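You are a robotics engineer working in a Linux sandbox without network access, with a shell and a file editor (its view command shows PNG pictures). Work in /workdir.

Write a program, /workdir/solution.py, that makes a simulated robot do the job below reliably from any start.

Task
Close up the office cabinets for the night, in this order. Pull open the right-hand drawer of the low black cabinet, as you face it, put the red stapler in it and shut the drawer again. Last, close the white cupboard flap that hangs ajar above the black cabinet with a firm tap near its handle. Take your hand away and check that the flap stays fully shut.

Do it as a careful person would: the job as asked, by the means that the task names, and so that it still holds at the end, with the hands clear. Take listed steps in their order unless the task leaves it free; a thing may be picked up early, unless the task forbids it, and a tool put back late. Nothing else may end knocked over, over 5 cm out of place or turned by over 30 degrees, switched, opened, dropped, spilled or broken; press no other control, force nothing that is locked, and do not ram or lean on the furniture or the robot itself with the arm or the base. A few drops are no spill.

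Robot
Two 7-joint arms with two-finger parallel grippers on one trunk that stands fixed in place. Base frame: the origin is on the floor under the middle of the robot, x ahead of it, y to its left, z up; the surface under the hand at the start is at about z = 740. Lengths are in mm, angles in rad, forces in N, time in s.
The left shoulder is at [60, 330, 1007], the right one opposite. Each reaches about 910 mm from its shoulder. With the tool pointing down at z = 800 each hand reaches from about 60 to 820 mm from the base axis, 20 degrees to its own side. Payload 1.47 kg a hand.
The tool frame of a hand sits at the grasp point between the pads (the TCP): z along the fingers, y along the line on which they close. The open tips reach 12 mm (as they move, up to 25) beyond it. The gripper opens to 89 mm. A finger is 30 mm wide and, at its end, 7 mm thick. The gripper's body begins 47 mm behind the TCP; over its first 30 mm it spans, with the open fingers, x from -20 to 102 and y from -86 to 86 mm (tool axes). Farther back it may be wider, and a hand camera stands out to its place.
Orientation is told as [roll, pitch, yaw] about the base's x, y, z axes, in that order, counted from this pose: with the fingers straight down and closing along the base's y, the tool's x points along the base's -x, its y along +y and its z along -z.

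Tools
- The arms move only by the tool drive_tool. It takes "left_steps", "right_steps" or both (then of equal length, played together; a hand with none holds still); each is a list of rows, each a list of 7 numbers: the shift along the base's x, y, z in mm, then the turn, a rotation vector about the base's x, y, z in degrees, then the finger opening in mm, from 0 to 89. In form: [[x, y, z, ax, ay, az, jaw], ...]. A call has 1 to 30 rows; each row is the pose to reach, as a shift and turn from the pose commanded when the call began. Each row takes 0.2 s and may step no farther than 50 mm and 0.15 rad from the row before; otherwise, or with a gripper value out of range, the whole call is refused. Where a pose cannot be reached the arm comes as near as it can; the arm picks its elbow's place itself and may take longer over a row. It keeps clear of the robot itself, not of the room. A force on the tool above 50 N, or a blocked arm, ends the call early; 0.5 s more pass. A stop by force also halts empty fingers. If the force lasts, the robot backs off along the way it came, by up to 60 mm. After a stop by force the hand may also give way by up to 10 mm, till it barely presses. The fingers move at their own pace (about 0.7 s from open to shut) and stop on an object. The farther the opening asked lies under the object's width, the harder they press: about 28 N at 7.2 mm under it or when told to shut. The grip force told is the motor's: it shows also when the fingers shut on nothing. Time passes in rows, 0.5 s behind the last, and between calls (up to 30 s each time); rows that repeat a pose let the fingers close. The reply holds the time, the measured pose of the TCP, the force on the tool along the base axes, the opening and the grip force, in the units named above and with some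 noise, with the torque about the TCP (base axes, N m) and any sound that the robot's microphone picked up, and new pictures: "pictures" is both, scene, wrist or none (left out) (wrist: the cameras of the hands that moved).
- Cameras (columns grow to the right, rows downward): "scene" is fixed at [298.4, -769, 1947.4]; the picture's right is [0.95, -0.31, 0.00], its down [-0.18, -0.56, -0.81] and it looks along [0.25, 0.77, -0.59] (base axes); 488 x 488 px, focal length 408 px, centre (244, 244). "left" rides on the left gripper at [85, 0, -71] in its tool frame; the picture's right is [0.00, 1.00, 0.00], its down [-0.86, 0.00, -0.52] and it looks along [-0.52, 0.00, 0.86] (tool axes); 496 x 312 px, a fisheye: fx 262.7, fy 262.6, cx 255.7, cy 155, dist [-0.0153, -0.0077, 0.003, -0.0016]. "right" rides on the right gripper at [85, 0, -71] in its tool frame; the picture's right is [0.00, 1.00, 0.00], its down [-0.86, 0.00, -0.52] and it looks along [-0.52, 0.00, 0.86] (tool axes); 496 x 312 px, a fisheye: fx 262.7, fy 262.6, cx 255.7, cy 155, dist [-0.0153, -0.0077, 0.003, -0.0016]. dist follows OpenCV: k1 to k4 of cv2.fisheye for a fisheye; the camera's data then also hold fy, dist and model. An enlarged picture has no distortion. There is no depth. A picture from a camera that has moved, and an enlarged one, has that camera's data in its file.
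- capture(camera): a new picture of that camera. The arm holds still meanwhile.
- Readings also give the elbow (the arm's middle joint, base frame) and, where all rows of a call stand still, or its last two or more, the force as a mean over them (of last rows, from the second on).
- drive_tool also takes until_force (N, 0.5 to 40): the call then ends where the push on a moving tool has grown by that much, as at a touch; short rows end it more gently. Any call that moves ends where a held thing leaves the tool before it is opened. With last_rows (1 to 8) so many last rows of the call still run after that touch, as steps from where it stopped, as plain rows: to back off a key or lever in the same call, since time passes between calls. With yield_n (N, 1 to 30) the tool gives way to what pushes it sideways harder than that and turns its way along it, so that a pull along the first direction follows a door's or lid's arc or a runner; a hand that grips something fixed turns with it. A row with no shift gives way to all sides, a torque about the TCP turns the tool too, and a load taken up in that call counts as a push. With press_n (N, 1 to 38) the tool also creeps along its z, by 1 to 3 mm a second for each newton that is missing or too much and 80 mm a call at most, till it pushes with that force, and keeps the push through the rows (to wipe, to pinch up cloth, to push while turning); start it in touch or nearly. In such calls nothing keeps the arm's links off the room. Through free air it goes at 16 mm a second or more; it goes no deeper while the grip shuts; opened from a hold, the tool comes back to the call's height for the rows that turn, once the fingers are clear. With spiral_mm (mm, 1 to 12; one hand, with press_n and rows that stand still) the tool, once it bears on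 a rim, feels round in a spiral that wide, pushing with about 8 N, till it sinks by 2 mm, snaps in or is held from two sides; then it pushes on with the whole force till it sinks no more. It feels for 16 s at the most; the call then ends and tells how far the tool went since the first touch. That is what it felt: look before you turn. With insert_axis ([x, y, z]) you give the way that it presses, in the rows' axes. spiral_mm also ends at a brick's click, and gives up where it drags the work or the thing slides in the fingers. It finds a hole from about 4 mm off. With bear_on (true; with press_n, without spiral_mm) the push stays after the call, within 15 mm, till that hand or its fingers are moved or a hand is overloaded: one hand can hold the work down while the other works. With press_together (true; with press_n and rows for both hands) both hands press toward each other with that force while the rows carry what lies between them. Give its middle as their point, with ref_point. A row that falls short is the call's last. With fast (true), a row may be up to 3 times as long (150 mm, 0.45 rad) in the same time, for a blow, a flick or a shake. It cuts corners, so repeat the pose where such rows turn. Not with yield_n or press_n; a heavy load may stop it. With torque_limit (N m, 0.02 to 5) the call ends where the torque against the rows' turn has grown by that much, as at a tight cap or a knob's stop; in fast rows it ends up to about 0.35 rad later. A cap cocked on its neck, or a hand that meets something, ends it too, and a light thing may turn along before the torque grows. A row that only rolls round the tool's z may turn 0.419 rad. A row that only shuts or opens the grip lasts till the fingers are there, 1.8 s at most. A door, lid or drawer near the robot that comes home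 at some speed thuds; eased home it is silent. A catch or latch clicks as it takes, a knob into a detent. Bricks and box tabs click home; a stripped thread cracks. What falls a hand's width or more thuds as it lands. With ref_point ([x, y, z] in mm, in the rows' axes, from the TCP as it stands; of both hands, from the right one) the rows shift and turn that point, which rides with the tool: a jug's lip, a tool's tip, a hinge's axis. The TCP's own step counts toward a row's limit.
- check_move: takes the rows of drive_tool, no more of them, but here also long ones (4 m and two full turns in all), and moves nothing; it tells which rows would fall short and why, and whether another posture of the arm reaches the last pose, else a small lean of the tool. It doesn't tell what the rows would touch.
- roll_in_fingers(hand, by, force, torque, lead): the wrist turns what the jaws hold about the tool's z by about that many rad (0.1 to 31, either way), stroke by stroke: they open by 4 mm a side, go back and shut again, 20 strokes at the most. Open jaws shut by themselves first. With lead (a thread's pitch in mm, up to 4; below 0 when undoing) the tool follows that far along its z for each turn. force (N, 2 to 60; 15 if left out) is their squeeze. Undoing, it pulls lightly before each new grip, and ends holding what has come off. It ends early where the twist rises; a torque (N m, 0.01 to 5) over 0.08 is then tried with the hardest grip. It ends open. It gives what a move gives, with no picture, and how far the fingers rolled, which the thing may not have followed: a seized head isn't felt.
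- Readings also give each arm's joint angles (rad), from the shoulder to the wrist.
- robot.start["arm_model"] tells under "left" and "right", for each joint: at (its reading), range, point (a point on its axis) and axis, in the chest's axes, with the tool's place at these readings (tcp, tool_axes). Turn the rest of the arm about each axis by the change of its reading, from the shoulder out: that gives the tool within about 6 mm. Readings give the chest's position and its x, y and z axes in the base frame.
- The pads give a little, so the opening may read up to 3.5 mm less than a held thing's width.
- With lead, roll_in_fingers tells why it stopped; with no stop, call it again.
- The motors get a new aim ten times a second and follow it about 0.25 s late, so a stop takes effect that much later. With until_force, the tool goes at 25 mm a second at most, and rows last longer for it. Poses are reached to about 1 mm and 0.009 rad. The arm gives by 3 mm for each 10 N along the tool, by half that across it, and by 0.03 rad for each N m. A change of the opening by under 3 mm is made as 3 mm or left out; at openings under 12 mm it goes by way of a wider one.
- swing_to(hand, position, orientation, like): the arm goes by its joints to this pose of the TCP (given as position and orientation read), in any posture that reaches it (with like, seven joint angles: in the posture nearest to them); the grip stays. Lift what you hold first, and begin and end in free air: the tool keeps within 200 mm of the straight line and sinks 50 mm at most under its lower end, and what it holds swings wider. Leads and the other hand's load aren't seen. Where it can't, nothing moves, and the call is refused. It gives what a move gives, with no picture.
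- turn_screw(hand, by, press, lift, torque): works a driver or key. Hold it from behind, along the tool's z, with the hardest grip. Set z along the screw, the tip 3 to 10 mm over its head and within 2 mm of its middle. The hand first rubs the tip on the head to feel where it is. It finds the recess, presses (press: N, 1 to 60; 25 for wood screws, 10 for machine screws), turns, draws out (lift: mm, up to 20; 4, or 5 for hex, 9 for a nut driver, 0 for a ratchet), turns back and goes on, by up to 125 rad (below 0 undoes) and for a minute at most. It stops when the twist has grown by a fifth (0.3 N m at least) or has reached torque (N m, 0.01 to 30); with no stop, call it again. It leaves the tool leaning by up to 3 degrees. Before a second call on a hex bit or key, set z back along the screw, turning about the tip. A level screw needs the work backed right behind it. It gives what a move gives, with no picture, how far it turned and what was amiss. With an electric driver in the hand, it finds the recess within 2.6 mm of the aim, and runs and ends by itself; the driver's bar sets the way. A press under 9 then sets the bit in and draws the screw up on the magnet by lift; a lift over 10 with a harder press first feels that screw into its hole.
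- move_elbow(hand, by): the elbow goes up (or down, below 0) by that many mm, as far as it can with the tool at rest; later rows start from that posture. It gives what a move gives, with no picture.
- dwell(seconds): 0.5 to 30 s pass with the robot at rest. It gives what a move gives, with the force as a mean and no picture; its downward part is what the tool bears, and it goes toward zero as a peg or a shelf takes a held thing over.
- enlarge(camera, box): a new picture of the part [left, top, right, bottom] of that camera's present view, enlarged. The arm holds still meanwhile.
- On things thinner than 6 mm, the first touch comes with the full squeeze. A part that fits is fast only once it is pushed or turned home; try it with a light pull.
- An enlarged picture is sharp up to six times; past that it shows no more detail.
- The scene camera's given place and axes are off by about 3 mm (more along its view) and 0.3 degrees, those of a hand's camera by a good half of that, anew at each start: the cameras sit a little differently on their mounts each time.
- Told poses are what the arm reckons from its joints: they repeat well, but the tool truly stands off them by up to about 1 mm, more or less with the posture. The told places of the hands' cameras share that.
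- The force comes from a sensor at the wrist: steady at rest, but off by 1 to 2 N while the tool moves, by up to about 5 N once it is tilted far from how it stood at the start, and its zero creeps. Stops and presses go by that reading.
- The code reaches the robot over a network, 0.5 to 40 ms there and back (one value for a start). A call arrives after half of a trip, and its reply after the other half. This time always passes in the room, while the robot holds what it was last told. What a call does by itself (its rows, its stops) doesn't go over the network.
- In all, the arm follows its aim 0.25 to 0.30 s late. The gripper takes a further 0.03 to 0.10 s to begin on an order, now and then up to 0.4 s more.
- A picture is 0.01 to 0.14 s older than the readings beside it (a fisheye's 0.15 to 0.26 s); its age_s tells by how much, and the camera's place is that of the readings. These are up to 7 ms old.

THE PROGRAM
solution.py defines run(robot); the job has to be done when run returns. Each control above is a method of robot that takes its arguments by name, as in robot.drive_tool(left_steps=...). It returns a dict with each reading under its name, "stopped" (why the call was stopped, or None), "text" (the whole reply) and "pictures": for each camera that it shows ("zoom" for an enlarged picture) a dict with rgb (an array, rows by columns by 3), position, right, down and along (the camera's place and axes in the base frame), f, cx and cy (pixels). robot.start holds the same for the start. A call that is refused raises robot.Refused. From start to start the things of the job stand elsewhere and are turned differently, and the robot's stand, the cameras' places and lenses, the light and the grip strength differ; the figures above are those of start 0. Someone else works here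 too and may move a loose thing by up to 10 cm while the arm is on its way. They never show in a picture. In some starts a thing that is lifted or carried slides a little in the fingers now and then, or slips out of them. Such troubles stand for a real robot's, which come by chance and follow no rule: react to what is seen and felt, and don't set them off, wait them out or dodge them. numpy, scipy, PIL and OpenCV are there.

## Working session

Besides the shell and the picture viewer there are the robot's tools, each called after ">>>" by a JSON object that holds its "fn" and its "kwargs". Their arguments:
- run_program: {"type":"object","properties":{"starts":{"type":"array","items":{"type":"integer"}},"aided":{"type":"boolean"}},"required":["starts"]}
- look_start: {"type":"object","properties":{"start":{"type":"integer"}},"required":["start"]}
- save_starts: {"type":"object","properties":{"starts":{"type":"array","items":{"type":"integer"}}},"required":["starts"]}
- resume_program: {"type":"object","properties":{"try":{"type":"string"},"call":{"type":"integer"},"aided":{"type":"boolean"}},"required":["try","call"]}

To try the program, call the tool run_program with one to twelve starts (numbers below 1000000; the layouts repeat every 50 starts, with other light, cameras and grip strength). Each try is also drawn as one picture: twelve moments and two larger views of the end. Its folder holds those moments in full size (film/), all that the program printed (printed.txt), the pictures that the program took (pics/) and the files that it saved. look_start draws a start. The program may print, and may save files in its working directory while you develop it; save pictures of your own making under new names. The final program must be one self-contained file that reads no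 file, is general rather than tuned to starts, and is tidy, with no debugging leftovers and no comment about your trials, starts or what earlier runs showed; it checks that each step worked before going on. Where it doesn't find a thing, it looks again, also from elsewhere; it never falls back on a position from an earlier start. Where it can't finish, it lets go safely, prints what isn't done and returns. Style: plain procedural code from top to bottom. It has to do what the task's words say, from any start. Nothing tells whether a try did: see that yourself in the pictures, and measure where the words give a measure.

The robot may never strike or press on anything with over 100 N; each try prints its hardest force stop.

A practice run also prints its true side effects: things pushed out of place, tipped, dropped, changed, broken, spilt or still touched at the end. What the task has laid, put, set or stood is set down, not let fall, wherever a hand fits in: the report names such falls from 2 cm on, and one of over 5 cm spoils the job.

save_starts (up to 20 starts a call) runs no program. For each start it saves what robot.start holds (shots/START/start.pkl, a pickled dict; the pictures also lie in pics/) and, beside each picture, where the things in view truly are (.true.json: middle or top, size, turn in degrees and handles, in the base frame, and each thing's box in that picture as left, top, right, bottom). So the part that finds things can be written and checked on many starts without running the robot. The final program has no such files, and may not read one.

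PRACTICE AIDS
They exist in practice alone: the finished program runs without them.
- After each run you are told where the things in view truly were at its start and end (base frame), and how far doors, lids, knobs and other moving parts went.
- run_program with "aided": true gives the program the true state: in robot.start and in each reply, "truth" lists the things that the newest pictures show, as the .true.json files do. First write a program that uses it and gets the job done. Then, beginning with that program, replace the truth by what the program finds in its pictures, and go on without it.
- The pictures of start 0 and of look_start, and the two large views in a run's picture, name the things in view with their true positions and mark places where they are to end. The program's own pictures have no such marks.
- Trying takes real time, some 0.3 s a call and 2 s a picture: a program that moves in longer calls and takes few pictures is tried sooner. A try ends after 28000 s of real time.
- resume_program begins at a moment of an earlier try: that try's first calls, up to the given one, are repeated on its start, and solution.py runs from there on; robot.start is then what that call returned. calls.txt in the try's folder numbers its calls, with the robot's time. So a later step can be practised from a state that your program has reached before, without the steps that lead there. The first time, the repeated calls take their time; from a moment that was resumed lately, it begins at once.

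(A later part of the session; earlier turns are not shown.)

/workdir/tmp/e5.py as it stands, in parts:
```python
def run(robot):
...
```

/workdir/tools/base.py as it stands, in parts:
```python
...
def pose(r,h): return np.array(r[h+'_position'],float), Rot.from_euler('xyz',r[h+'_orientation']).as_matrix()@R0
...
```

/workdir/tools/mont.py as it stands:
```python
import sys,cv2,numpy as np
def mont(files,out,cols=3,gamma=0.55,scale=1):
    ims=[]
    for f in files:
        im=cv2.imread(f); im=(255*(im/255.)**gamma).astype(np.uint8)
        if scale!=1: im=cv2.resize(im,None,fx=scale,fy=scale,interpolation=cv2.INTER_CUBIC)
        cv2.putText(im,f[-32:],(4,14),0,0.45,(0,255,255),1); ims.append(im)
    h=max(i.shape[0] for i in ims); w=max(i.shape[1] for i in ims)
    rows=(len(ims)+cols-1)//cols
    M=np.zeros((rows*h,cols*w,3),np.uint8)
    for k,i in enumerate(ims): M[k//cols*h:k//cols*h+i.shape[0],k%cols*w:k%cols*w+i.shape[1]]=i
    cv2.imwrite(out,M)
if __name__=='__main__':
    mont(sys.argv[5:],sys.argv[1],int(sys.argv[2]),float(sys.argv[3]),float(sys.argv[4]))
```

View /workdir/tmp/m.png

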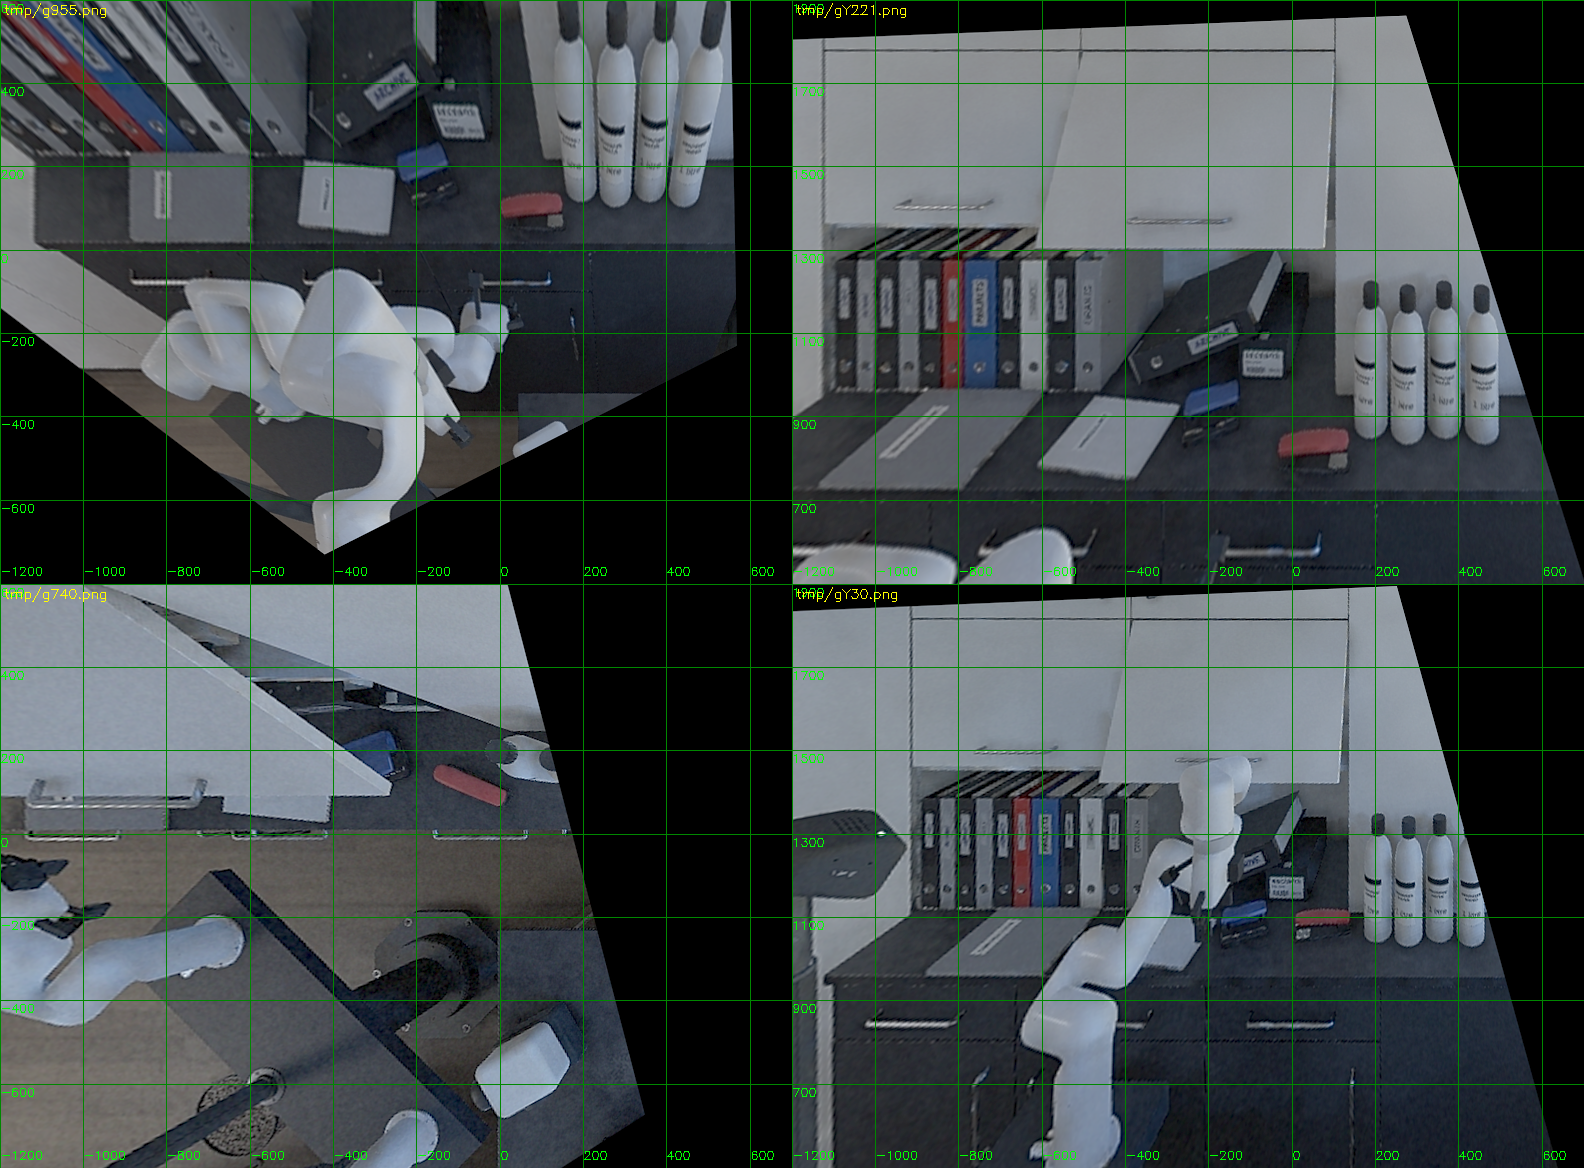

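```bash
cd /workdir; mkdir -p src; cat > src/a_head.py <<'E'
"""Close up the office cabinets: stapler into the right-hand drawer, then tap the flap shut.

The left arm does the work. Places are told in the cabinet's frame: its origin is on the
floor under the middle of the shut drawer's handle, x runs to the right along the front,
y into the cabinet and z up. Where that frame stands is found from pictures at each run.
Lengths are in mm; headings, pitches and rolls are in degrees.
"""
from itertools import accumulate, product
from types import SimpleNamespace

import cv2
import numpy as np
from scipy.optimize import least_squares, minimize
from scipy.spatial.transform import Rotation

# Sizes of the furniture and the stapler.
COUNTER_Z = 955.0
DRAWER_FLOOR_Z = 812.0
HANDLE_Z = 858.0
HANDLE_LENGTH = 200.0
HANDLE_STANDOFF = 30.0
DRAWER_PITCH = 441.0
WALL_Y = 222.0
FLAP_HINGE_Z = 1778.0
FLAP_HEIGHT = 416.0
FLAP_MIDDLE_X = -204.0
FLAP_WIDTH = 604.0
FLAP_HANDLE_DOWN = 358.0
STAPLER_LENGTH = 150.0
STAPLER_WIDTH = 38.0
STAPLER_HEIGHT = 62.0

# What the arm keeps clear of, as boxes: x from, x to, y from, y to, z from, z to.
FIXED_BOXES = {
    "counter": (-1130, 800, 15, 600, 912, COUNTER_Z),
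    "fronts": (-1130, 800, HANDLE_STANDOFF, 600, 0, 912),
    "other handles": (-1130, -230, -8, 30, 0, 870),
    "door handle": (100, 230, -8, 30, 0, 760),
    "papers": (-890, -250, 20, 230, 900, 970),
    "binders": (-1130, -460, WALL_Y, 600, 900, 1290),
    "archive": (-460, -20, 250, 600, 900, 1200),
    "cupboards": (-1130, 105, WALL_Y, 600, 1355, 2400),
    "wall": (105, 800, WALL_Y, 600, 900, 2400),
    "tall cupboard": (-2000, -1120, 15, 600, 0, 2400),
    "bottles": (157, 500, 100, 200, 900, 1270),
    "side table": (-20, 800, -1700, -225, 0, 745),
    "colour meter": (-5, 215, -610, -385, 700, 975),
}

# The arm as balls: link, middle (from the shoulder, with the arm upright) and radius.
ARM_BALLS = np.array([
    (1, 0, -70, 0, 60), (1, 0, -70, 70, 60), (1, 0, 0, 110, 60), (1, 0, 0, 180, 58),
    (2, 15, -15, 235, 60), (2, 52, -25, 293, 60), (2, 52, 25, 293, 60),
    (3, 52, 80, 293, 58), (3, 10, 80, 340, 58), (3, -25, 65, 390, 58),
    (3, -25, 0, 390, 58), (3, -25, 0, 450, 55),
    (4, -25, 10, 510, 55), (4, -25, 55, 565, 55), (4, -25, 65, 635, 52),
    (5, -25, 0, 635, 52), (5, -60, 0, 670, 52), (5, -101, 0, 630, 52), (5, -101, 0, 685, 50),
], float)
# The hand without its fingers as balls: middle (tool axes) and radius.
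HAND_BALLS = np.array([
    (0, -30, -68, 36), (0, 0, -68, 34), (0, 30, -68, 36), (0, -22, -115, 44), (0, 22, -115, 44),
    (0, 0, -160, 48), (0, 50, -165, 18), (-44, 0, -100, 30), (88, 0, -80, 30), (55, 0, -108, 18),
], float)
LEAST_GAP = 3.0
LEAST_ELBOW_BEND = 0.68
JOINT_MARGIN = 0.08


class Trouble(Exception):
    """A step can't be finished."""


# ---------------------------------------------------------------- poses

def frame(position=(0, 0, 0), heading=0.0):
    """The upright frame at a position, turned about z by heading."""
    result = np.eye(4)
    result[:3, :3] = Rotation.from_euler("z", heading, degrees=True).as_matrix()
    result[:3, 3] = position
    return result


def hand_pose(position, heading, pitch, roll=0.0):
    """The tool pointing along heading and pitch below level; at roll 0 its camera is on top."""
    result = frame(position)
    angles = [heading, pitch + 90, roll + 180]
    result[:3, :3] = Rotation.from_euler("ZYZ", angles, degrees=True).as_matrix()
    return result


def shifted(pose, by):
    return frame(by) @ pose


def backed(pose, distance):
    """The pose drawn back along the tool's own z."""
    return pose @ frame((0, 0, -distance))


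def carry(pose, points):
    """Points given in a frame, told in that frame's parent."""
    return np.asarray(points, float) @ pose[:3, :3].T + pose[:3, 3]


def heading_of(pose):
    return np.degrees(np.arctan2(pose[1, 0], pose[0, 0]))


def wrapped(angle, period=360.0):
    return (angle + period / 2) % period - period / 2


def turn_between(start, end):
    return Rotation.from_matrix(end[:3, :3] @ start[:3, :3].T).as_rotvec()


def steps_through(start, poses, step=40.0):
    """Straight lines from start through the poses, cut into steps that a row can make."""
    result = []
    for end in poses:
        shift, turn = end[:3, 3] - start[:3, 3], turn_between(start, end)
        count = int(max(np.linalg.norm(shift) / step, np.linalg.norm(turn) / step * 300)) + 1
        parts = np.arange(1, count + 1)[:, None] / count
        steps = np.tile(start, (count, 1, 1))
        steps[:, :3, 3] += parts * shift
        steps[:, :3, :3] = Rotation.from_rotvec(parts * turn).as_matrix() @ start[:3, :3]
        result.extend(steps)
        start = end
    return result


def flap_frame(angle):
    """At the middle of the flap's hinge: x along it, y into the panel, z up the panel."""
    result = frame((FLAP_MIDDLE_X, WALL_Y, FLAP_HINGE_Z))
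    result[:3, :3] = Rotation.from_euler("x", -angle, degrees=True).as_matrix()
    return result


# ---------------------------------------------------------------- the arm's model

def joint_moves(axes, points, angles):
    """How each link is moved when the joints turn by these angles."""
    moves = np.tile(np.eye(4), (len(angles), 1, 1))
    moves[:, :3, :3] = Rotation.from_rotvec(axes * np.array(angles)[:, None]).as_matrix()
    moves[:, :3, 3] = points - np.einsum("nij,nj->ni", moves[:, :3, :3], points)
    return np.array(list(accumulate(moves, np.matmul)))


def moved_axes(moves, axes, points):
    turns = moves[:, :3, :3]
    return (np.einsum("nij,nj->ni", turns, axes),
            np.einsum("nij,nj->ni", turns, points) + moves[:, :3, 3])


def upright_arm(start, side):
    """An arm's joint axes and tool in the base frame, with all joints at zero."""
    model = start["arm_model"][side]
    axes, points = np.array(model["axis"]), np.array(model["point"]) + start["chest position"]
    axes /= np.linalg.norm(axes, axis=1, keepdims=True)
    tool = frame(np.add(model["tcp"], start["chest position"]))
    tool[:3, :3] = Rotation.from_matrix(np.transpose(model["tool_axes"])).as_matrix()
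    moves = joint_moves(axes, points, -np.array(model["at"]))
    axes, points = moved_axes(moves, axes, points)
    return SimpleNamespace(axes=axes, points=points, tool=moves[-1] @ tool,
                           range=np.array(model["range"]))


def hand_balls(jaw):
    """The hand with its fingers at this opening as balls, in the tool's axes."""
    tip = 25 - 13 * (jaw / 89) ** 2
    finger = np.array([(-11, 4, tip - 4, 5), (11, 4, tip - 4, 5), (-9, 7, tip - 18, 8),
                       (9, 7, tip - 18, 8), (0, 10, tip - 44, 16), (0, 30, tip - 78, 16)])
    finger[:, 1] += jaw / 2
    return np.vstack([HAND_BALLS, finger, finger * (1, -1, 1, 1)])


def body_balls(arm, joints, jaw):
    """Middles (base frame) and radii of the balls that cover an arm and its hand."""
    moves = joint_moves(arm.axes, arm.points, joints)
    own = moves[ARM_BALLS[:, 0].astype(int)]
    links = np.einsum("nij,nj->ni", own[:, :3, :3], ARM_BALLS[:, 1:4] + arm.points[0])
    hand = hand_balls(jaw)
    middles = np.vstack([links + own[:, :3, 3], carry(moves[-1] @ arm.tool, hand[:, :3])])
    return middles, np.r_[ARM_BALLS[:, 4], hand[:, 3]]


def next_posture(arm, joints, goal):
    """The joints that the arm takes on a short step to goal (base frame), or None."""
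    start = joints
    for _ in range(8):
        moves = joint_moves(arm.axes, arm.points, joints)
        tool = moves[-1] @ arm.tool
        miss = np.r_[(goal[:3, 3] - tool[:3, 3]) / 300, turn_between(tool, goal)]
        if np.linalg.norm(miss) < 0.003:
            inside = np.abs(joints - arm.range.mean(1)) < np.ptp(arm.range, axis=1) / 2 - JOINT_MARGIN
            smooth = np.abs(joints - start).max() < 0.6
            return joints if inside.all() and smooth and joints[3] > LEAST_ELBOW_BEND else None
        axes, points = moved_axes(moves, arm.axes, arm.points)
        jacobian = np.vstack([np.cross(axes, tool[:3, 3] - points).T / 300, axes.T])
        joints = joints + jacobian.T @ np.linalg.solve(jacobian @ jacobian.T + 1e-3 * np.eye(6), miss)
    return None


# ---------------------------------------------------------------- keeping clear

def obstacles(job, without=()):
    """The boxes that are in the way now, as (frames from the base, lows, highs)."""
    drawer, flap = frame((0, -job.drawer_out, 0)), flap_frame(job.flap_angle)
    base = np.linalg.inv(job.cabinet)
    half_flap, half_handle = FLAP_WIDTH / 2, HANDLE_LENGTH / 2 + 6
    boxes = {name: (np.eye(4), box) for name, box in FIXED_BOXES.items()}
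    boxes.update({
        "drawer front": (drawer, (-216, 216, HANDLE_STANDOFF, 66, 783, 914)),
        "drawer handle": (drawer, (-half_handle, half_handle, -6, 30, HANDLE_Z - 6, HANDLE_Z + 6)),
        "drawer left": (drawer, (-210, -180, 50, 500, 783, 900)),
        "drawer right": (drawer, (180, 210, 50, 500, 783, 900)),
        "drawer floor": (drawer, (-210, 210, 50, 500, 783, DRAWER_FLOOR_Z)),
        "flap": (flap, (-half_flap, half_flap, 0, 20, -FLAP_HEIGHT, 0)),
        "flap handle": (flap, (-half_handle, half_handle, -38, 0,
                               -FLAP_HANDLE_DOWN - 7, -FLAP_HANDLE_DOWN + 7)),
        "plate": (base, (-170, 150, -460, 460, 0, 745)),
        "mast": (base, (-145, -65, -40, 40, 0, 1500)),
        "head": (base, (-190, 30, -130, 130, 1450, 1750)),
        "other arm": (base, (-250, 380, -750, -290, 0, 1560)),
    })
    if job.punch is not None:
        boxes["punch"] = (job.punch, (-62, 62, -58, 58, 0, 80))
    if job.stapler is not None:
        x, y = STAPLER_LENGTH / 2, STAPLER_WIDTH / 2
        boxes["stapler"] = (job.stapler, (-x, x, -y, y, 0, STAPLER_HEIGHT))
    frames, sizes = zip(*[box for name, box in boxes.items() if name not in without])
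    sizes = np.array(sizes, float)
    return np.linalg.inv(job.cabinet @ np.array(frames)), sizes[:, 0::2], sizes[:, 1::2]


def gap(boxes, middles, radii):
    """The least distance between the balls (base frame) and the boxes."""
    frames, lows, highs = boxes
    local = middles @ frames[:, :3, :3].transpose(0, 2, 1) + frames[:, None, :3, 3]
    outside = np.maximum(np.maximum(lows[:, None] - local, local - highs[:, None]), 0)
    return (np.linalg.norm(outside, axis=2) - radii).min()


def rehearse(job, joints, poses, jaw, without=()):
    """The joints after a move through the poses; None if it is out of reach or not clear."""
    if joints is None:
        return None
    arm, boxes = job.arms["left"], obstacles(job, without)
    start = joint_moves(arm.axes, arm.points, joints)[-1] @ arm.tool
    least = min(LEAST_GAP, gap(boxes, *body_balls(arm, joints, jaw)) - 1)
    for step in steps_through(start, [job.cabinet @ pose for pose in poses], 25.0):
        joints = next_posture(arm, joints, step)
        if joints is None or gap(boxes, *body_balls(arm, joints, jaw)) < least:
            return None
    return joints
E
cat > tools/off.py <<'E'
import sys,pickle,json,time; import numpy as np
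exec(open('/workdir/src/a_head.py').read())
np.set_printoptions(precision=2,suppress=True,linewidth=170)
STANDS={'A':((718,28),-45),'B':((754,-7),-45),'C':((683,-7),-45),'D':((438,528),0),'E':((438,478),0)}
st=pickle.load(open('/workdir/shots/0/start.pkl','rb'))
def mkjob(s):
    (x,y),a=STANDS[s]
    return SimpleNamespace(arms={h:upright_arm(st,h) for h in('left','right')},cabinet=frame((x,y,0),a),drawer_out=0,flap_angle=20,punch=frame((-168,162,955),20),stapler=None)
def toolat(job,q):
    a=job.arms['left']; return np.linalg.inv(job.cabinet)@joint_moves(a.axes,a.points,q)[-1]@a.tool
def elbow(job,q):
    a=job.arms['left']; return carry(np.linalg.inv(job.cabinet),moved_axes(joint_moves(a.axes,a.points,q),a.axes,a.points)[1][3])
def trace(job,q,poses,jaw,without=()):
    a=job.arms['left']; b=obstacles(job,without); g=1e9
    for k,s in enumerate(steps_through(job.cabinet@toolat(job,q),[job.cabinet@p for p in poses],25)):
        q2=next_posture(a,q,s)
        if q2 is None: print('   FAIL at',k,q); return None
        q=q2; m,r=body_balls(a,q,jaw); g=min(g,gap(b,m[:19],r[:19]))
    print('   q',q,'elbow',elbow(job,q).round(),'armgap %.0f'%g,'handgap end %.0f'%gap(b,m[19:],r[19:])); return q
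q_start=np.array(st['left_joint angles'])
E
cat > tmp/t.py <<'E'
exec(open('tools/off.py').read())
sys.path.insert(0,'tools'); import base
print(np.abs(hand_pose((0,0,0),30,20,90)[:3,:3]-base.tool(30,20,90)).max())
for s in 'BCDE':
    job=mkjob(s); print(s); t0=toolat(job,q_start)
    q=trace(job,q_start,[t0@frame(heading=-90),t0@frame(heading=-180)],89)
    q=trace(job,q,[hand_pose((-120,-150,1150),50,40)],89)
    g=hand_pose((-40,0,858),70,20,90)
    q=trace(job,q,[backed(g,100)],36)
    q=trace(job,q,[g],36,['drawer handle'])
    job.drawer_out=290; g=shifted(g,(0,-290,0))
    q=trace(job,q,[g],36,['drawer handle','drawer front','drawer left','drawer floor'])
    if q is None: continue
    q=trace(job,q,[backed(g,40),shifted(backed(g,40),(0,0,180)),hand_pose((-120,-150,1150),50,40)],36)
    job.drawer_out=0
    q=trace(job,q,[hand_pose((-230,-50,1400),70,0),hand_pose((-230,60,1500),70,0)],0)
    q=trace(job,q,[hand_pose((-230,215,1480),70,0)],0,['flap','cupboards'])
E
python3 tmp/t.py
```

```text
1.6653345369377348e-16
B
   q [ 0.54  -0.576 -0.288  1.749 -0.166  1.944  0.235] elbow [-847. -266. 1280.] armgap 97 handgap end 82
   q [ 0.562  0.069  0.249  1.735 -0.877  0.915  1.298] elbow [-657. -249. 1296.] armgap 110 handgap end 192
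   q [ 0.722  0.689  0.131  1.643 -1.575  1.167  0.689] elbow [-503. -245. 1200.] armgap 114 handgap end 64
   q [ 0.612  0.862  0.071  1.445 -1.652  1.026  0.659] elbow [-476. -212. 1158.] armgap 117 handgap end -3
   q [ 1.031  1.015  0.231  1.19  -1.435  1.497  0.622] elbow [-464. -331. 1118.] armgap -46 handgap end -30
   q [ 0.561  0.068  0.25   1.735 -0.878  0.916  1.299] elbow [-657. -249. 1296.] armgap -52 handgap end 192
   q [ 0.402  0.02   0.093  1.254 -1.359  0.963  1.207] elbow [-673. -235. 1299.] armgap 107 handgap end 22
   q [ 0.179  0.266 -0.041  1.027 -1.164  0.635  1.092] elbow [-626. -178. 1276.] armgap -9 handgap end -29
C
   q [ 0.54  -0.576 -0.288  1.749 -0.166  1.944  0.235] elbow [-796. -216. 1280.] armgap 28 handgap end 44
   q [ 0.472 -0.097  0.424  1.901 -0.841  0.961  1.363] elbow [-654. -217. 1303.] armgap 64 handgap end 179
   q [ 0.637  0.586  0.353  1.845 -1.602  1.325  0.781] elbow [-475. -190. 1224.] armgap 112 handgap end 64
   q [ 0.538  0.72   0.268  1.714 -1.73   1.184  0.773] elbow [-451. -159. 1194.] armgap 117 handgap end -3
   q [ 1.003  0.959  0.43   1.338 -1.494  1.66   0.728] elbow [-423. -281. 1136.] armgap -46 handgap end -30
   q [ 0.465 -0.098  0.43   1.901 -0.84   0.961  1.364] elbow [-654. -217. 1303.] armgap -52 handgap end 183
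   q [ 0.258 -0.204  0.267  1.482 -1.326  1.     1.231] elbow [-680. -219. 1304.] armgap 70 handgap end 22
   q [ 0.127 -0.02   0.045  1.369 -1.266  0.642  1.196] elbow [-641. -175. 1301.] armgap -9 handgap end -29
D
   q [ 0.54  -0.576 -0.288  1.749 -0.166  1.944  0.235] elbow [-471. -125. 1280.] armgap 29 handgap end 207
   q [ 0.158 -1.163  0.184  2.609 -0.625  1.314  1.182] elbow [-625. -168. 1170.] armgap 86 handgap end 221
   q [ 0.031 -0.251  0.325  2.89  -1.361  1.194  1.04 ] elbow [-403. -214. 1303.] armgap 114 handgap end 64
   q [-0.185 -0.022  0.134  2.798 -1.819  1.101  1.194] elbow [-332. -196. 1301.] armgap 117 handgap end -2
   q [ 0.319  0.346  0.564  2.342 -1.058  1.627  1.218] elbow [-253. -269. 1268.] armgap 38 handgap end -30
   q [ 0.264 -1.144  0.142  2.599 -0.69   1.372  1.248] elbow [-617. -141. 1175.] armgap 48 handgap end 220
   q [ 0.086 -1.063 -0.12   2.017 -1.464  1.25   0.923] elbow [-607. -172. 1195.] armgap 99 handgap end 22
   q [ 0.209 -1.035 -0.518  1.928 -1.669  0.978  0.89 ] elbow [-596. -125. 1196.] armgap -10 handgap end -30
E
   q [ 0.54  -0.576 -0.288  1.749 -0.166  1.944  0.235] elbow [-471.  -75. 1280.] armgap -6 handgap end 162
   q [ 0.183 -1.084  0.314  2.544 -0.551  1.369  1.282] elbow [-613. -121. 1188.] armgap 39 handgap end 221
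   q [ 0.066 -0.181  0.488  2.813 -1.186  1.284  1.052] elbow [-387. -172. 1303.] armgap 114 handgap end 64
   q [-0.144 -0.016  0.3    2.792 -1.62   1.172  1.182] elbow [-331. -157. 1301.] armgap 117 handgap end -2
   q [ 0.354  0.473  0.635  2.186 -1.036  1.751  1.239] elbow [-228. -236. 1248.] armgap 36 handgap end -30
   q [ 0.289 -1.052  0.268  2.534 -0.614  1.421  1.349] elbow [-602.  -96. 1196.] armgap 46 handgap end 220
   q [ 0.104 -1.061  0.006  2.022 -1.426  1.376  0.947] elbow [-607. -124. 1196.] armgap 50 handgap end 22
   q [ 0.203 -1.088 -0.388  2.007 -1.647  1.104  0.911] elbow [-606.  -81. 1186.] armgap -10 handgap end -30
```

```bash
cd /workdir; python3 - <<'E'
s=open('src/a_head.py').read()
s=s.replace('''    "colour meter": (-5, 215, -610, -385, 700, 975),\n''','')
s=s.replace('''        "plate": (base,''','''        "colour meter": (frame((105, -496, 740), -60), (-70, 70, -92, 92, 0, 232)),\n        "plate": (base,''')
open('src/a_head.py','w').write(s)
E
cat > tmp/t.py <<'E'
exec(open('tools/off.py').read())
def reach(job,pose):
    a=job.arms['left']; P=job.cabinet@backed(pose,246.8); d=P[:3,3]-a.points[0]; al=d@P[:3,2]
    return np.hypot(al,np.sqrt(d@d-al*al)-76)
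def best(job,q):
    s=job.stapler; yaw=heading_of(s); b=obstacles(job,['stapler']); hb=hand_balls(89)
    for skew in(0,10,20,30,40):
        c=[]
        for end,sg,pitch,off in product((0,180),(1,-1) if skew else (1,),(85,70,58,48,40,33,26,20),(0,15,30,45)):
            h=wrapped(yaw+end)
            if not -70<h<130: continue
            g=hand_pose(s[:3,3]+[-off*np.cos(np.radians(h)),-off*np.sin(np.radians(h)),44],h+sg*skew,pitch)
            if reach(job,g)>642 or gap(b,carry(job.cabinet@g,hb[:,:3]),hb[:,3])<3: continue
            c.append((off+max(0,60-pitch),off,pitch,g))
        for _,off,pitch,g in sorted(c,key=lambda t:t[0])[:12]:
            if rehearse(job,q,[shifted(backed(g,60),(0,0,30)),g],89,['stapler']) is not None: return '%2d/%2d/%2d'%(skew,pitch,off)
    return '   --   '
for s in 'BA':
    job=mkjob(s); t0=toolat(job,q_start)
    q=rehearse(job,q_start,[t0@frame(heading=-90),t0@frame(heading=-180),hand_pose((-120,-100,1150),40,40)],89); job.drawer_out=280
    print(s,' '*9,' '.join('%8d'%y for y in range(0,180,15)))
    for x,y in [(0,80),(0,180),(40,100),(80,70),(60,150),(50,190)]:
        out=[]
        for yaw in range(0,180,15):
            job.stapler=frame((x,y,955),yaw); out.append(best(job,q))
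        print('%3d %3d %3d'%(x,y,np.linalg.norm((job.cabinet@job.stapler)[:2,3]-[60,330])),' '.join(out))
E
time python3 tmp/t.py
```

```text
B                  0       15       30       45       60       75       90      105      120      135      150      165
  0  80 801  0/58/ 0  0/58/ 0  0/58/ 0  0/58/ 0  0/48/ 0  0/40/ 0 10/26/ 0 30/40/ 0 40/26/ 0 40/48/ 0 30/58/ 0 10/48/ 0
  0 180 847    --       --       --       --       --    30/48/15 20/33/45 30/20/30    --       --       --       --   
 40 100 845  0/48/15  0/48/ 0  0/48/ 0  0/40/ 0  0/33/ 0  0/20/45 20/20/15 40/26/ 0    --       --    40/48/ 0 20/48/15
 80  70 870  0/48/45  0/40/ 0  0/40/ 0  0/33/ 0  0/20/15 20/20/ 0 30/20/45    --       --       --    40/40/15 20/48/45
 60 150 885 30/40/15 10/40/15  0/40/15  0/26/ 0  0/26/30 10/20/45 30/20/45    --       --       --       --       --   
 50 190 895    --    30/40/30 10/33/15  0/40/45  0/20/30 20/26/30 40/26/30    --       --       --       --       --   
A                  0       15       30       45       60       75       90      105      120      135      150      165
  0  80 755  0/58/ 0  0/58/ 0  0/58/ 0  0/58/ 0  0/58/ 0  0/58/ 0  0/33/ 0 20/40/ 0 30/33/ 0 30/58/ 0 20/58/ 0  0/58/ 0
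  0 180 804 40/58/ 0 30/58/ 0 10/58/ 0  0/58/ 0  0/48/ 0  0/48/ 0  0/26/15 20/26/15 40/40/30    --       --       --   
 40 100 800  0/58/ 0  0/58/ 0  0/58/ 0  0/58/ 0  0/48/ 0  0/40/ 0 10/33/ 0 20/20/ 0 40/33/ 0 30/48/ 0 20/48/ 0  0/48/ 0
 80  70 824  0/48/ 0  0/48/ 0  0/48/ 0  0/48/ 0  0/40/ 0  0/20/ 0 20/33/ 0 30/20/ 0    --    30/40/30 10/40/15  0/48/15
 60 150 840  0/48/15  0/48/ 0  0/48/ 0  0/48/ 0  0/40/ 0  0/20/ 0 20/26/ 0 30/20/ 0    --       --    40/48/ 0 20/48/15
 50 190 852 30/40/ 0 20/40/ 0  0/40/ 0  0/40/ 0  0/33/ 0  0/20/15 20/26/ 0 40/33/ 0    --       --       --       --   
real	0m3.432s
user	0m3.490s
sys	0m0.062s
```

```bash
cd /workdir; cat > src/b_move.py <<'E'


# ---------------------------------------------------------------- moving

TOOL_AT_ZERO = np.diag([-1.0, 1.0, -1.0])


def told_pose(job, side="left"):
    """A tool's measured pose in the base frame."""
    pose = frame(job.now[side + "_position"])
    pose[:3, :3] = Rotation.from_euler("xyz", job.now[side + "_orientation"]).as_matrix() @ TOOL_AT_ZERO
    return pose


def hand(job):
    """The left tool's measured pose in the cabinet's frame."""
    return np.linalg.inv(job.cabinet) @ told_pose(job)


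def joints_now(job, side="left"):
    return np.array(job.now[side + "_joint angles"])


def force_now(job):
    return np.array(job.now["left_force"]) @ job.cabinet[:3, :3]


def play(job, side, steps, jaw, **options):
    """Drive a tool over steps in the base frame. Returns why it was stopped, or None."""
    start = told_pose(job, side)
    for first in range(0, len(steps), 30):
        part = steps[first:first + 30]
        rows = [np.r_[step[:3, 3] - start[:3, 3], np.degrees(turn_between(start, step)), jaw].tolist()
                for step in part]
        job.now = job.robot.drive_tool(**{side + "_steps": rows}, **options)
        if job.now["stopped"]:
            break
        start = part[-1]
    return job.now["stopped"]


def drive(job, poses, step=40.0, **options):
    """Drive the left tool through poses in the cabinet's frame."""
    steps = steps_through(told_pose(job), [job.cabinet @ pose for pose in poses], step)
    return play(job, "left", steps, job.jaw, **options)


def set_jaw(job, opening, **options):
    """Open or shut the fingers with the tool at rest. Returns the opening reached."""
    job.jaw = float(opening)
    play(job, "left", [told_pose(job)] * 3, job.jaw, **options)
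    return job.now["left_grip_width"]
E
cat > tools/dev.py <<'E'
np.set_printoptions(precision=2,suppress=True,linewidth=170)
import pickle
def truth(job,name):
    for t in job.now.get('truth',[]):
        if t['name']==name: return t
def devjob(robot):
    st=robot.start; dr=[t for t in st['truth'] if t['name']=='right base drawer'][0]; n=np.array(dr['axis']); n/=np.linalg.norm(n)
    o=np.array(dr['handles'][0])-n*dr['now']; o[2]=0
    job=SimpleNamespace(robot=robot,now=st,arms={h:upright_arm(st,h) for h in('left','right')},cabinet=frame(o,np.degrees(np.arctan2(n[0],-n[1]))),drawer_out=0,flap_angle=20,punch=frame((-168,162,955),20),stapler=None,jaw=89.)
    job.stapler=true_stapler(job); return job
def true_stapler(job):
    t=truth(job,'stapler')
    return None if t is None else np.linalg.inv(job.cabinet)@frame(t['centre'][:2]+[t['foot_top_z'][0]],t['yaw'])
def show(job,tag):
    t=truth(job,'stapler'); s=true_stapler(job); r=job.now
    print(tag,'t',r['t'],hand(job)[:3,3],'F',force_now(job),'w',r['left_grip_width'],'q4 %.2f'%joints_now(job)[3],(r['stopped'] or '')[:90],[l for l in r['text'].split('\n') if not l.startswith(('left','right','chest','t:','pictures','stopped'))] or '',
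      '' if t is None else ('stapler',s[:3,3].round().tolist(),round(heading_of(s)),t['tilt']),'' if truth(job,'stapler arm') is None else truth(job,'stapler arm')['now'])
def devzoom(job,P,half):
    c=job.robot.start['pictures']['scene']; d=carry(job.cabinet,P)-c['position']; u=c['cx']+c['f']*(d@c['right'])/(d@c['along']); v=c['cy']+c['f']*(d@c['down'])/(d@c['along'])
    job.robot.enlarge(camera='scene',box=[int(max(0,u-half)),int(max(0,v-half)),int(min(488,u+half)),int(min(488,v+half))])
def leaning(point,along,heading,pitch):
    pose=hand_pose(point,heading,pitch); z=pose[:3,2]; y=np.cross(z,along); y/=np.linalg.norm(y)
    if y@pose[:3,1]<0: y=-y
    pose[:3,:3]=np.column_stack([np.cross(y,z),y,z]); return pose
E
cat > tmp/e6.py <<'E'
def run(robot):
    job=devjob(robot); t0=hand(job); s=job.stapler
    drive(job,[t0@frame(heading=-90),t0@frame(heading=-180),hand_pose((-120,-100,1150),40,40)]); show(job,'hub')
    for pitch in(55,50,45,40,35):
        g=backed(leaning(s[:3,3]+[0,0,48],s[:3,0],20,pitch),10)
        if rehearse(job,joints_now(job),[backed(g,80),g,shifted(g,(0,0,30))],80,['stapler']) is not None: break
    else: print('none'); return
    print('pitch',pitch,'roll',np.degrees(np.arcsin(g[2,1])))
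    job.jaw=80
    drive(job,[backed(g,80)],pictures='wrist'); show(job,'pre')
    drive(job,[g],until_force=6,pictures='wrist'); show(job,'at')
    set_jaw(job,0,pictures='wrist'); show(job,'grip')
    drive(job,[shifted(g,(0,0,30))],step=10,pictures='wrist'); show(job,'lift')
    g2=frame((0,80,0),-20)@shifted(g,(-s[0,3],-s[1,3],30))
    drive(job,[g2],step=20,pictures='wrist'); show(job,'moved'); devzoom(job,g2[:3,3],45)
    drive(job,[shifted(g2,(0,0,-40))],step=10,until_force=4,pictures='wrist'); show(job,'down')
    set_jaw(job,80,pictures='wrist'); show(job,'open')
E
cat src/a_head.py src/b_move.py tools/dev.py tmp/e6.py > solution.py
```

```text
(no output)
```

>>> {"fn": "run_program", "kwargs": {"starts": [7,10,21], "aided": true}}

```text
start 7: the program ran to its end; ended at 28 s after 10 calls; force stops 0; side effects: none; picture: runs/011_start7/film.png
truly, at the start (base frame, mm): right base drawer middle [899.0, 138.0, 841.0], slid to 0.0 (shut 0.0, open 374.0); stapler middle [851.0, 21.0, 971.0], turned 68.0 degrees; right cupboard flap middle [722.0, 250.0, 1580.0], turned to 20.0 degrees (shut 0.0, open 85.0); price list middle [580.0, 339.0, 959.0], turned 39.0 degrees; service log middle [318.0, 601.0, 961.0], turned 45.0 degrees; colour meter middle [477.0, -432.0, 855.0], turned -105.0 degrees
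truly, at the end (base frame, mm): right base drawer middle [899.0, 138.0, 841.0], slid to 0.0 (shut 0.0, open 374.0); stapler middle [817.0, 52.0, 971.0], turned 44.0 degrees; right cupboard flap middle [722.0, 250.0, 1580.0], turned to 20.0 degrees (shut 0.0, open 85.0); stapler arm middle [818.0, 53.0, 996.0], turned to -0.0 degrees (shut 0.0, open 9.0); hole punch lever middle [745.0, 217.0, 1013.0], turned to -0.0 degrees (shut 0.0, open 16.0); hole punch middle [750.0, 226.0, 974.0], turned -25.0 degrees; sealed deionised water bottle middle [997.0, -35.0, 1110.0], turned -75.0 degrees; sealed deionised water bottle middle [1047.0, -102.0, 1110.0], turned -65.0 degrees; receipts box middle [971.0, 330.0, 1006.0], turned -45.0 degrees; price list middle [580.0, 339.0, 959.0], turned 39.0 degrees; sealed deionised water bottle middle [1113.0, -151.0, 1110.0], turned -55.0 degrees; archive binder middle [852.0, 449.0, 1049.0], turned -45.0 degrees; colour meter middle [477.0, -432.0, 855.0], turned -105.0 degrees
truly, parts that move: right base drawer slides from 0 (shut) to 374 (open) mm: 0 at the start, 0 to 0 on the way, 0 at the end; right cupboard flap turns from 0 (shut) to 85 (open) degrees: 20 at the start, 20 to 20 on the way, 20 at the end; hole punch lever turns from 0 (shut) to 16 (open) degrees: -0 at the start, -0 to -0 on the way, -0 at the end; stapler arm turns from 0 (shut) to 9 (open) degrees: -0 at the start, -0 to 1.9 on the way, -0 at the end
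hub t 9.0 [-120.14  -99.35 1151.  ] F [-0.57 -0.14  0.  ] w 88.9 q4 1.84   ('stapler', [49.0, 88.0, 955.0], 113, 0) -0.0
pitch 45 roll -44.960712147569055
pre t 12.4 [ -11.03   67.32 1067.2 ] F [-0.35 -0.64  0.3 ] w 80.1 q4 1.27   ('stapler', [49.0, 88.0, 955.0], 113, 0) -0.0
at t 17.1 [  42.07   84.36 1009.2 ] F [-0.49 -0.21  0.1 ] w 80.1 q4 0.92   ('stapler', [49.0, 88.0, 955.0], 113, 0) -0.0
grip t 19.5 [  42.64   84.07 1008.7 ] F [-0.71  0.57  0.  ] w 38.0 q4 0.91   ('stapler', [51.0, 92.0, 955.0], 109, 2) 0.7
lift t 21.7 [  41.93   86.48 1039.8 ] F [-0.49 -0.49 -2.2 ] w 38.0 q4 0.81   ('stapler', [49.0, 95.0, 983.0], 109, 3) -0.0
moved t 23.5 [  -7.21   79.76 1039.8 ] F [ 0.07 -0.49 -2.3 ] w 38.0 q4 1.16   ('stapler', [3.0, 85.0, 984.0], 88, 2) -0.0
down t 26.0 [  -7.28   81.39 1005.9 ] F [-0.21 -0.07  0.4 ] w 38.0 q4 1.23 stopped in row 4 (left hand): the force on the tool changed by as much as was asked; the c  ('stapler', [3.0, 86.0, 955.0], 89, 0) 1.9
open t 27.6 [  -7.28   80.96 1005.4 ] F [-0.07 -0.49  0.1 ] w 80.1 q4 1.22   ('stapler', [3.0, 86.0, 955.0], 89, 0) -0.0

start 10: the program ran to its end; ended at 25 s after 10 calls; force stops 0; side effects: none; picture: runs/011_start10/film.png
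truly, at the start (base frame, mm): right base drawer middle [864.0, 174.0, 841.0], slid to 0.0 (shut 0.0, open 374.0); stapler middle [841.0, 83.0, 971.0], turned 91.0 degrees; right cupboard flap middle [687.0, 285.0, 1580.0], turned to 20.0 degrees (shut 0.0, open 85.0); price list middle [544.0, 375.0, 959.0], turned 39.0 degrees; colour meter middle [442.0, -397.0, 855.0], turned -105.0 degrees; service log middle [283.0, 636.0, 961.0], turned 45.0 degrees; hole punch lever middle [710.0, 252.0, 1013.0], turned to -0.0 degrees (shut 0.0, open 16.0)
truly, at the end (base frame, mm): right base drawer middle [864.0, 174.0, 841.0], slid to 0.0 (shut 0.0, open 374.0); stapler middle [777.0, 84.0, 971.0], turned 67.0 degrees; right cupboard flap middle [687.0, 285.0, 1580.0], turned to 20.0 degrees (shut 0.0, open 85.0); stapler arm middle [778.0, 85.0, 996.0], turned to -0.0 degrees (shut 0.0, open 9.0); hole punch lever middle [710.0, 252.0, 1013.0], turned to -0.0 degrees (shut 0.0, open 16.0); hole punch middle [714.0, 262.0, 974.0], turned -25.0 degrees; sealed deionised water bottle middle [962.0, 0.0, 1110.0], turned -75.0 degrees; sealed deionised water bottle middle [1011.0, -66.0, 1110.0], turned -65.0 degrees; receipts box middle [936.0, 366.0, 1006.0], turned -45.0 degrees; price list middle [544.0, 375.0, 959.0], turned 39.0 degrees; sealed deionised water bottle middle [1078.0, -116.0, 1110.0], turned -55.0 degrees; archive binder middle [817.0, 484.0, 1049.0], turned -45.0 degrees; colour meter middle [442.0, -397.0, 855.0], turned -105.0 degrees
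truly, parts that move: right base drawer slides from 0 (shut) to 374 (open) mm: 0 at the start, 0 to 0 on the way, 0 at the end; right cupboard flap turns from 0 (shut) to 85 (open) degrees: 20 at the start, 20 to 20 on the way, 20 at the end; hole punch lever turns from 0 (shut) to 16 (open) degrees: -0 at the start, -0 to -0 on the way, -0 at the end; stapler arm turns from 0 (shut) to 9 (open) degrees: -0 at the start, -0 to 0.9 on the way, -0 at the end
hub t 8.8 [-120.84  -99.21 1150.6 ] F [0.07 0.49 0.6 ] w 88.7 q4 2.02   ('stapler', [48.0, 126.0, 955.0], 136, 0) -0.0
pitch 55 roll -32.183945979055416
pre t 11.8 [  -0.14  107.76 1077.1 ] F [-0.28 -0.   -0.2 ] w 80.0 q4 1.09   ('stapler', [48.0, 126.0, 955.0], 136, 0) -0.0
at t 16.4 [  43.42  124.03 1010.1 ] F [0.14 0.28 0.6 ] w 80.0 q4 0.85   ('stapler', [48.0, 126.0, 955.0], 136, 0) -0.0
grip t 17.9 [  43.63  123.39 1011.  ] F [-0.    0.42  1.  ] w 35.1 q4 0.85   ('stapler', [50.0, 127.0, 955.0], 133, 2) 0.9
lift t 19.3 [  42.21  123.25 1039.4 ] F [ 0.21  0.07 -2.  ] w 35.1 q4 0.74   ('stapler', [48.0, 127.0, 981.0], 133, 2) -0.0
moved t 21.2 [  -5.52   80.61 1042.1 ] F [ 0.14  0.14 -2.  ] w 35.1 q4 1.22   ('stapler', [3.0, 82.0, 983.0], 113, 2) -0.0
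down t 23.4 [  -5.73   80.82 1011.1 ] F [0.35 0.07 0.1 ] w 35.1 q4 1.29 stopped in row 5 (left hand): the force on the tool changed by as much as was asked; the c  ('stapler', [3.0, 82.0, 955.0], 113, 2) 0.8
open t 25.0 [  -5.37   80.61 1010.9 ] F [0.28 0.   0.5 ] w 80.0 q4 1.29   ('stapler', [2.0, 81.0, 955.0], 112, 0) -0.0

start 21: the program ran to its end; ended at 25 s after 10 calls; force stops 0; side effects: none; picture: runs/011_start21/film.png
truly, at the start (base frame, mm): right base drawer middle [899.0, 138.0, 841.0], slid to 0.0 (shut 0.0, open 374.0); stapler middle [835.0, 76.0, 971.0], turned -71.0 degrees; right cupboard flap middle [722.0, 250.0, 1580.0], turned to 20.0 degrees (shut 0.0, open 85.0); price list middle [580.0, 339.0, 959.0], turned 39.0 degrees; service log middle [318.0, 601.0, 961.0], turned 45.0 degrees; colour meter middle [477.0, -432.0, 855.0], turned -105.0 degrees
truly, at the end (base frame, mm): right base drawer middle [899.0, 138.0, 841.0], slid to 0.0 (shut 0.0, open 374.0); stapler middle [811.0, 49.0, 971.0], turned -90.0 degrees; right cupboard flap middle [722.0, 250.0, 1580.0], turned to 20.0 degrees (shut 0.0, open 85.0); stapler arm middle [811.0, 47.0, 996.0], turned to -0.0 degrees (shut 0.0, open 9.0); hole punch lever middle [745.0, 217.0, 1013.0], turned to -0.0 degrees (shut 0.0, open 16.0); hole punch middle [750.0, 226.0, 974.0], turned -25.0 degrees; sealed deionised water bottle middle [997.0, -35.0, 1110.0], turned -75.0 degrees; sealed deionised water bottle middle [1047.0, -102.0, 1110.0], turned -65.0 degrees; receipts box middle [971.0, 330.0, 1006.0], turned -45.0 degrees; price list middle [580.0, 339.0, 959.0], turned 39.0 degrees; sealed deionised water bottle middle [1113.0, -151.0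, 1110.0], turned -55.0 degrees; archive binder middle [852.0, 449.0, 1049.0], turned -45.0 degrees; colour meter middle [477.0, -432.0, 855.0], turned -105.0 degrees
truly, parts that move: right base drawer slides from 0 (shut) to 374 (open) mm: 0 at the start, 0 to 0 on the way, 0 at the end; right cupboard flap turns from 0 (shut) to 85 (open) degrees: 20 at the start, 20 to 20 on the way, 20 at the end; hole punch lever turns from 0 (shut) to 16 (open) degrees: -0 at the start, -0 to -0 on the way, -0 at the end; stapler arm turns from 0 (shut) to 9 (open) degrees: -0 at the start, -0 to 0.1 on the way, -0 at the end
hub t 8.9 [-120.28  -98.78 1151.  ] F [-0.42  0.85 -0.2 ] w 88.9 q4 1.83   ('stapler', [-1.0, 116.0, 955.0], -26, 0) -0.0
pitch 55 roll -26.733808335394198
pre t 12.3 [ -49.71   97.09 1075.8 ] F [-0.35  0.21 -0.2 ] w 80.2 q4 1.12   ('stapler', [-1.0, 116.0, 955.0], -26, 0) -0.0
at t 16.1 [  -6.93  113.42 1010.5 ] F [-0.14  0.42 -0.1 ] w 80.2 q4 0.92   ('stapler', [-1.0, 116.0, 955.0], -26, 0) -0.0
grip t 17.6 [  -6.93  113.56 1011.1 ] F [0.14 0.42 0.3 ] w 36.9 q4 0.91   ('stapler', [-1.0, 115.0, 955.0], -25, 0) 0.1
lift t 19.2 [  -6.43  113.91 1041.2 ] F [-0.21  0.21 -2.2 ] w 36.9 q4 0.78   ('stapler', [0.0, 116.0, 984.0], -25, 1) -0.0
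moved t 21.1 [  -6.01   80.4  1041.6 ] F [-0.28  0.28 -2.  ] w 36.9 q4 0.78   ('stapler', [1.0, 80.0, 985.0], -45, 1) -0.0
down t 23.4 [  -5.73   79.83 1011.2 ] F [-0.49 -0.35 -0.8 ] w 36.5 q4 0.92 stopped in row 5 (left hand): the force on the tool changed by as much as was asked; the c  ('stapler', [1.0, 80.0, 955.0], -45, 0) -0.0
open t 24.9 [  -5.44   80.54 1010.6 ] F [-0.35  0.21  0.2 ] w 80.2 q4 0.92   ('stapler', [1.0, 80.0, 955.0], -45, 0) -0.0
```

```bash
cd /workdir; python3 tools/mont.py tmp/m.png 3 0.6 1 $(ls runs/011_start7/pics/*.png | grep -v 000_) $(ls runs/011_start10/pics/*zoom.png)
```

```text
(no output)
```

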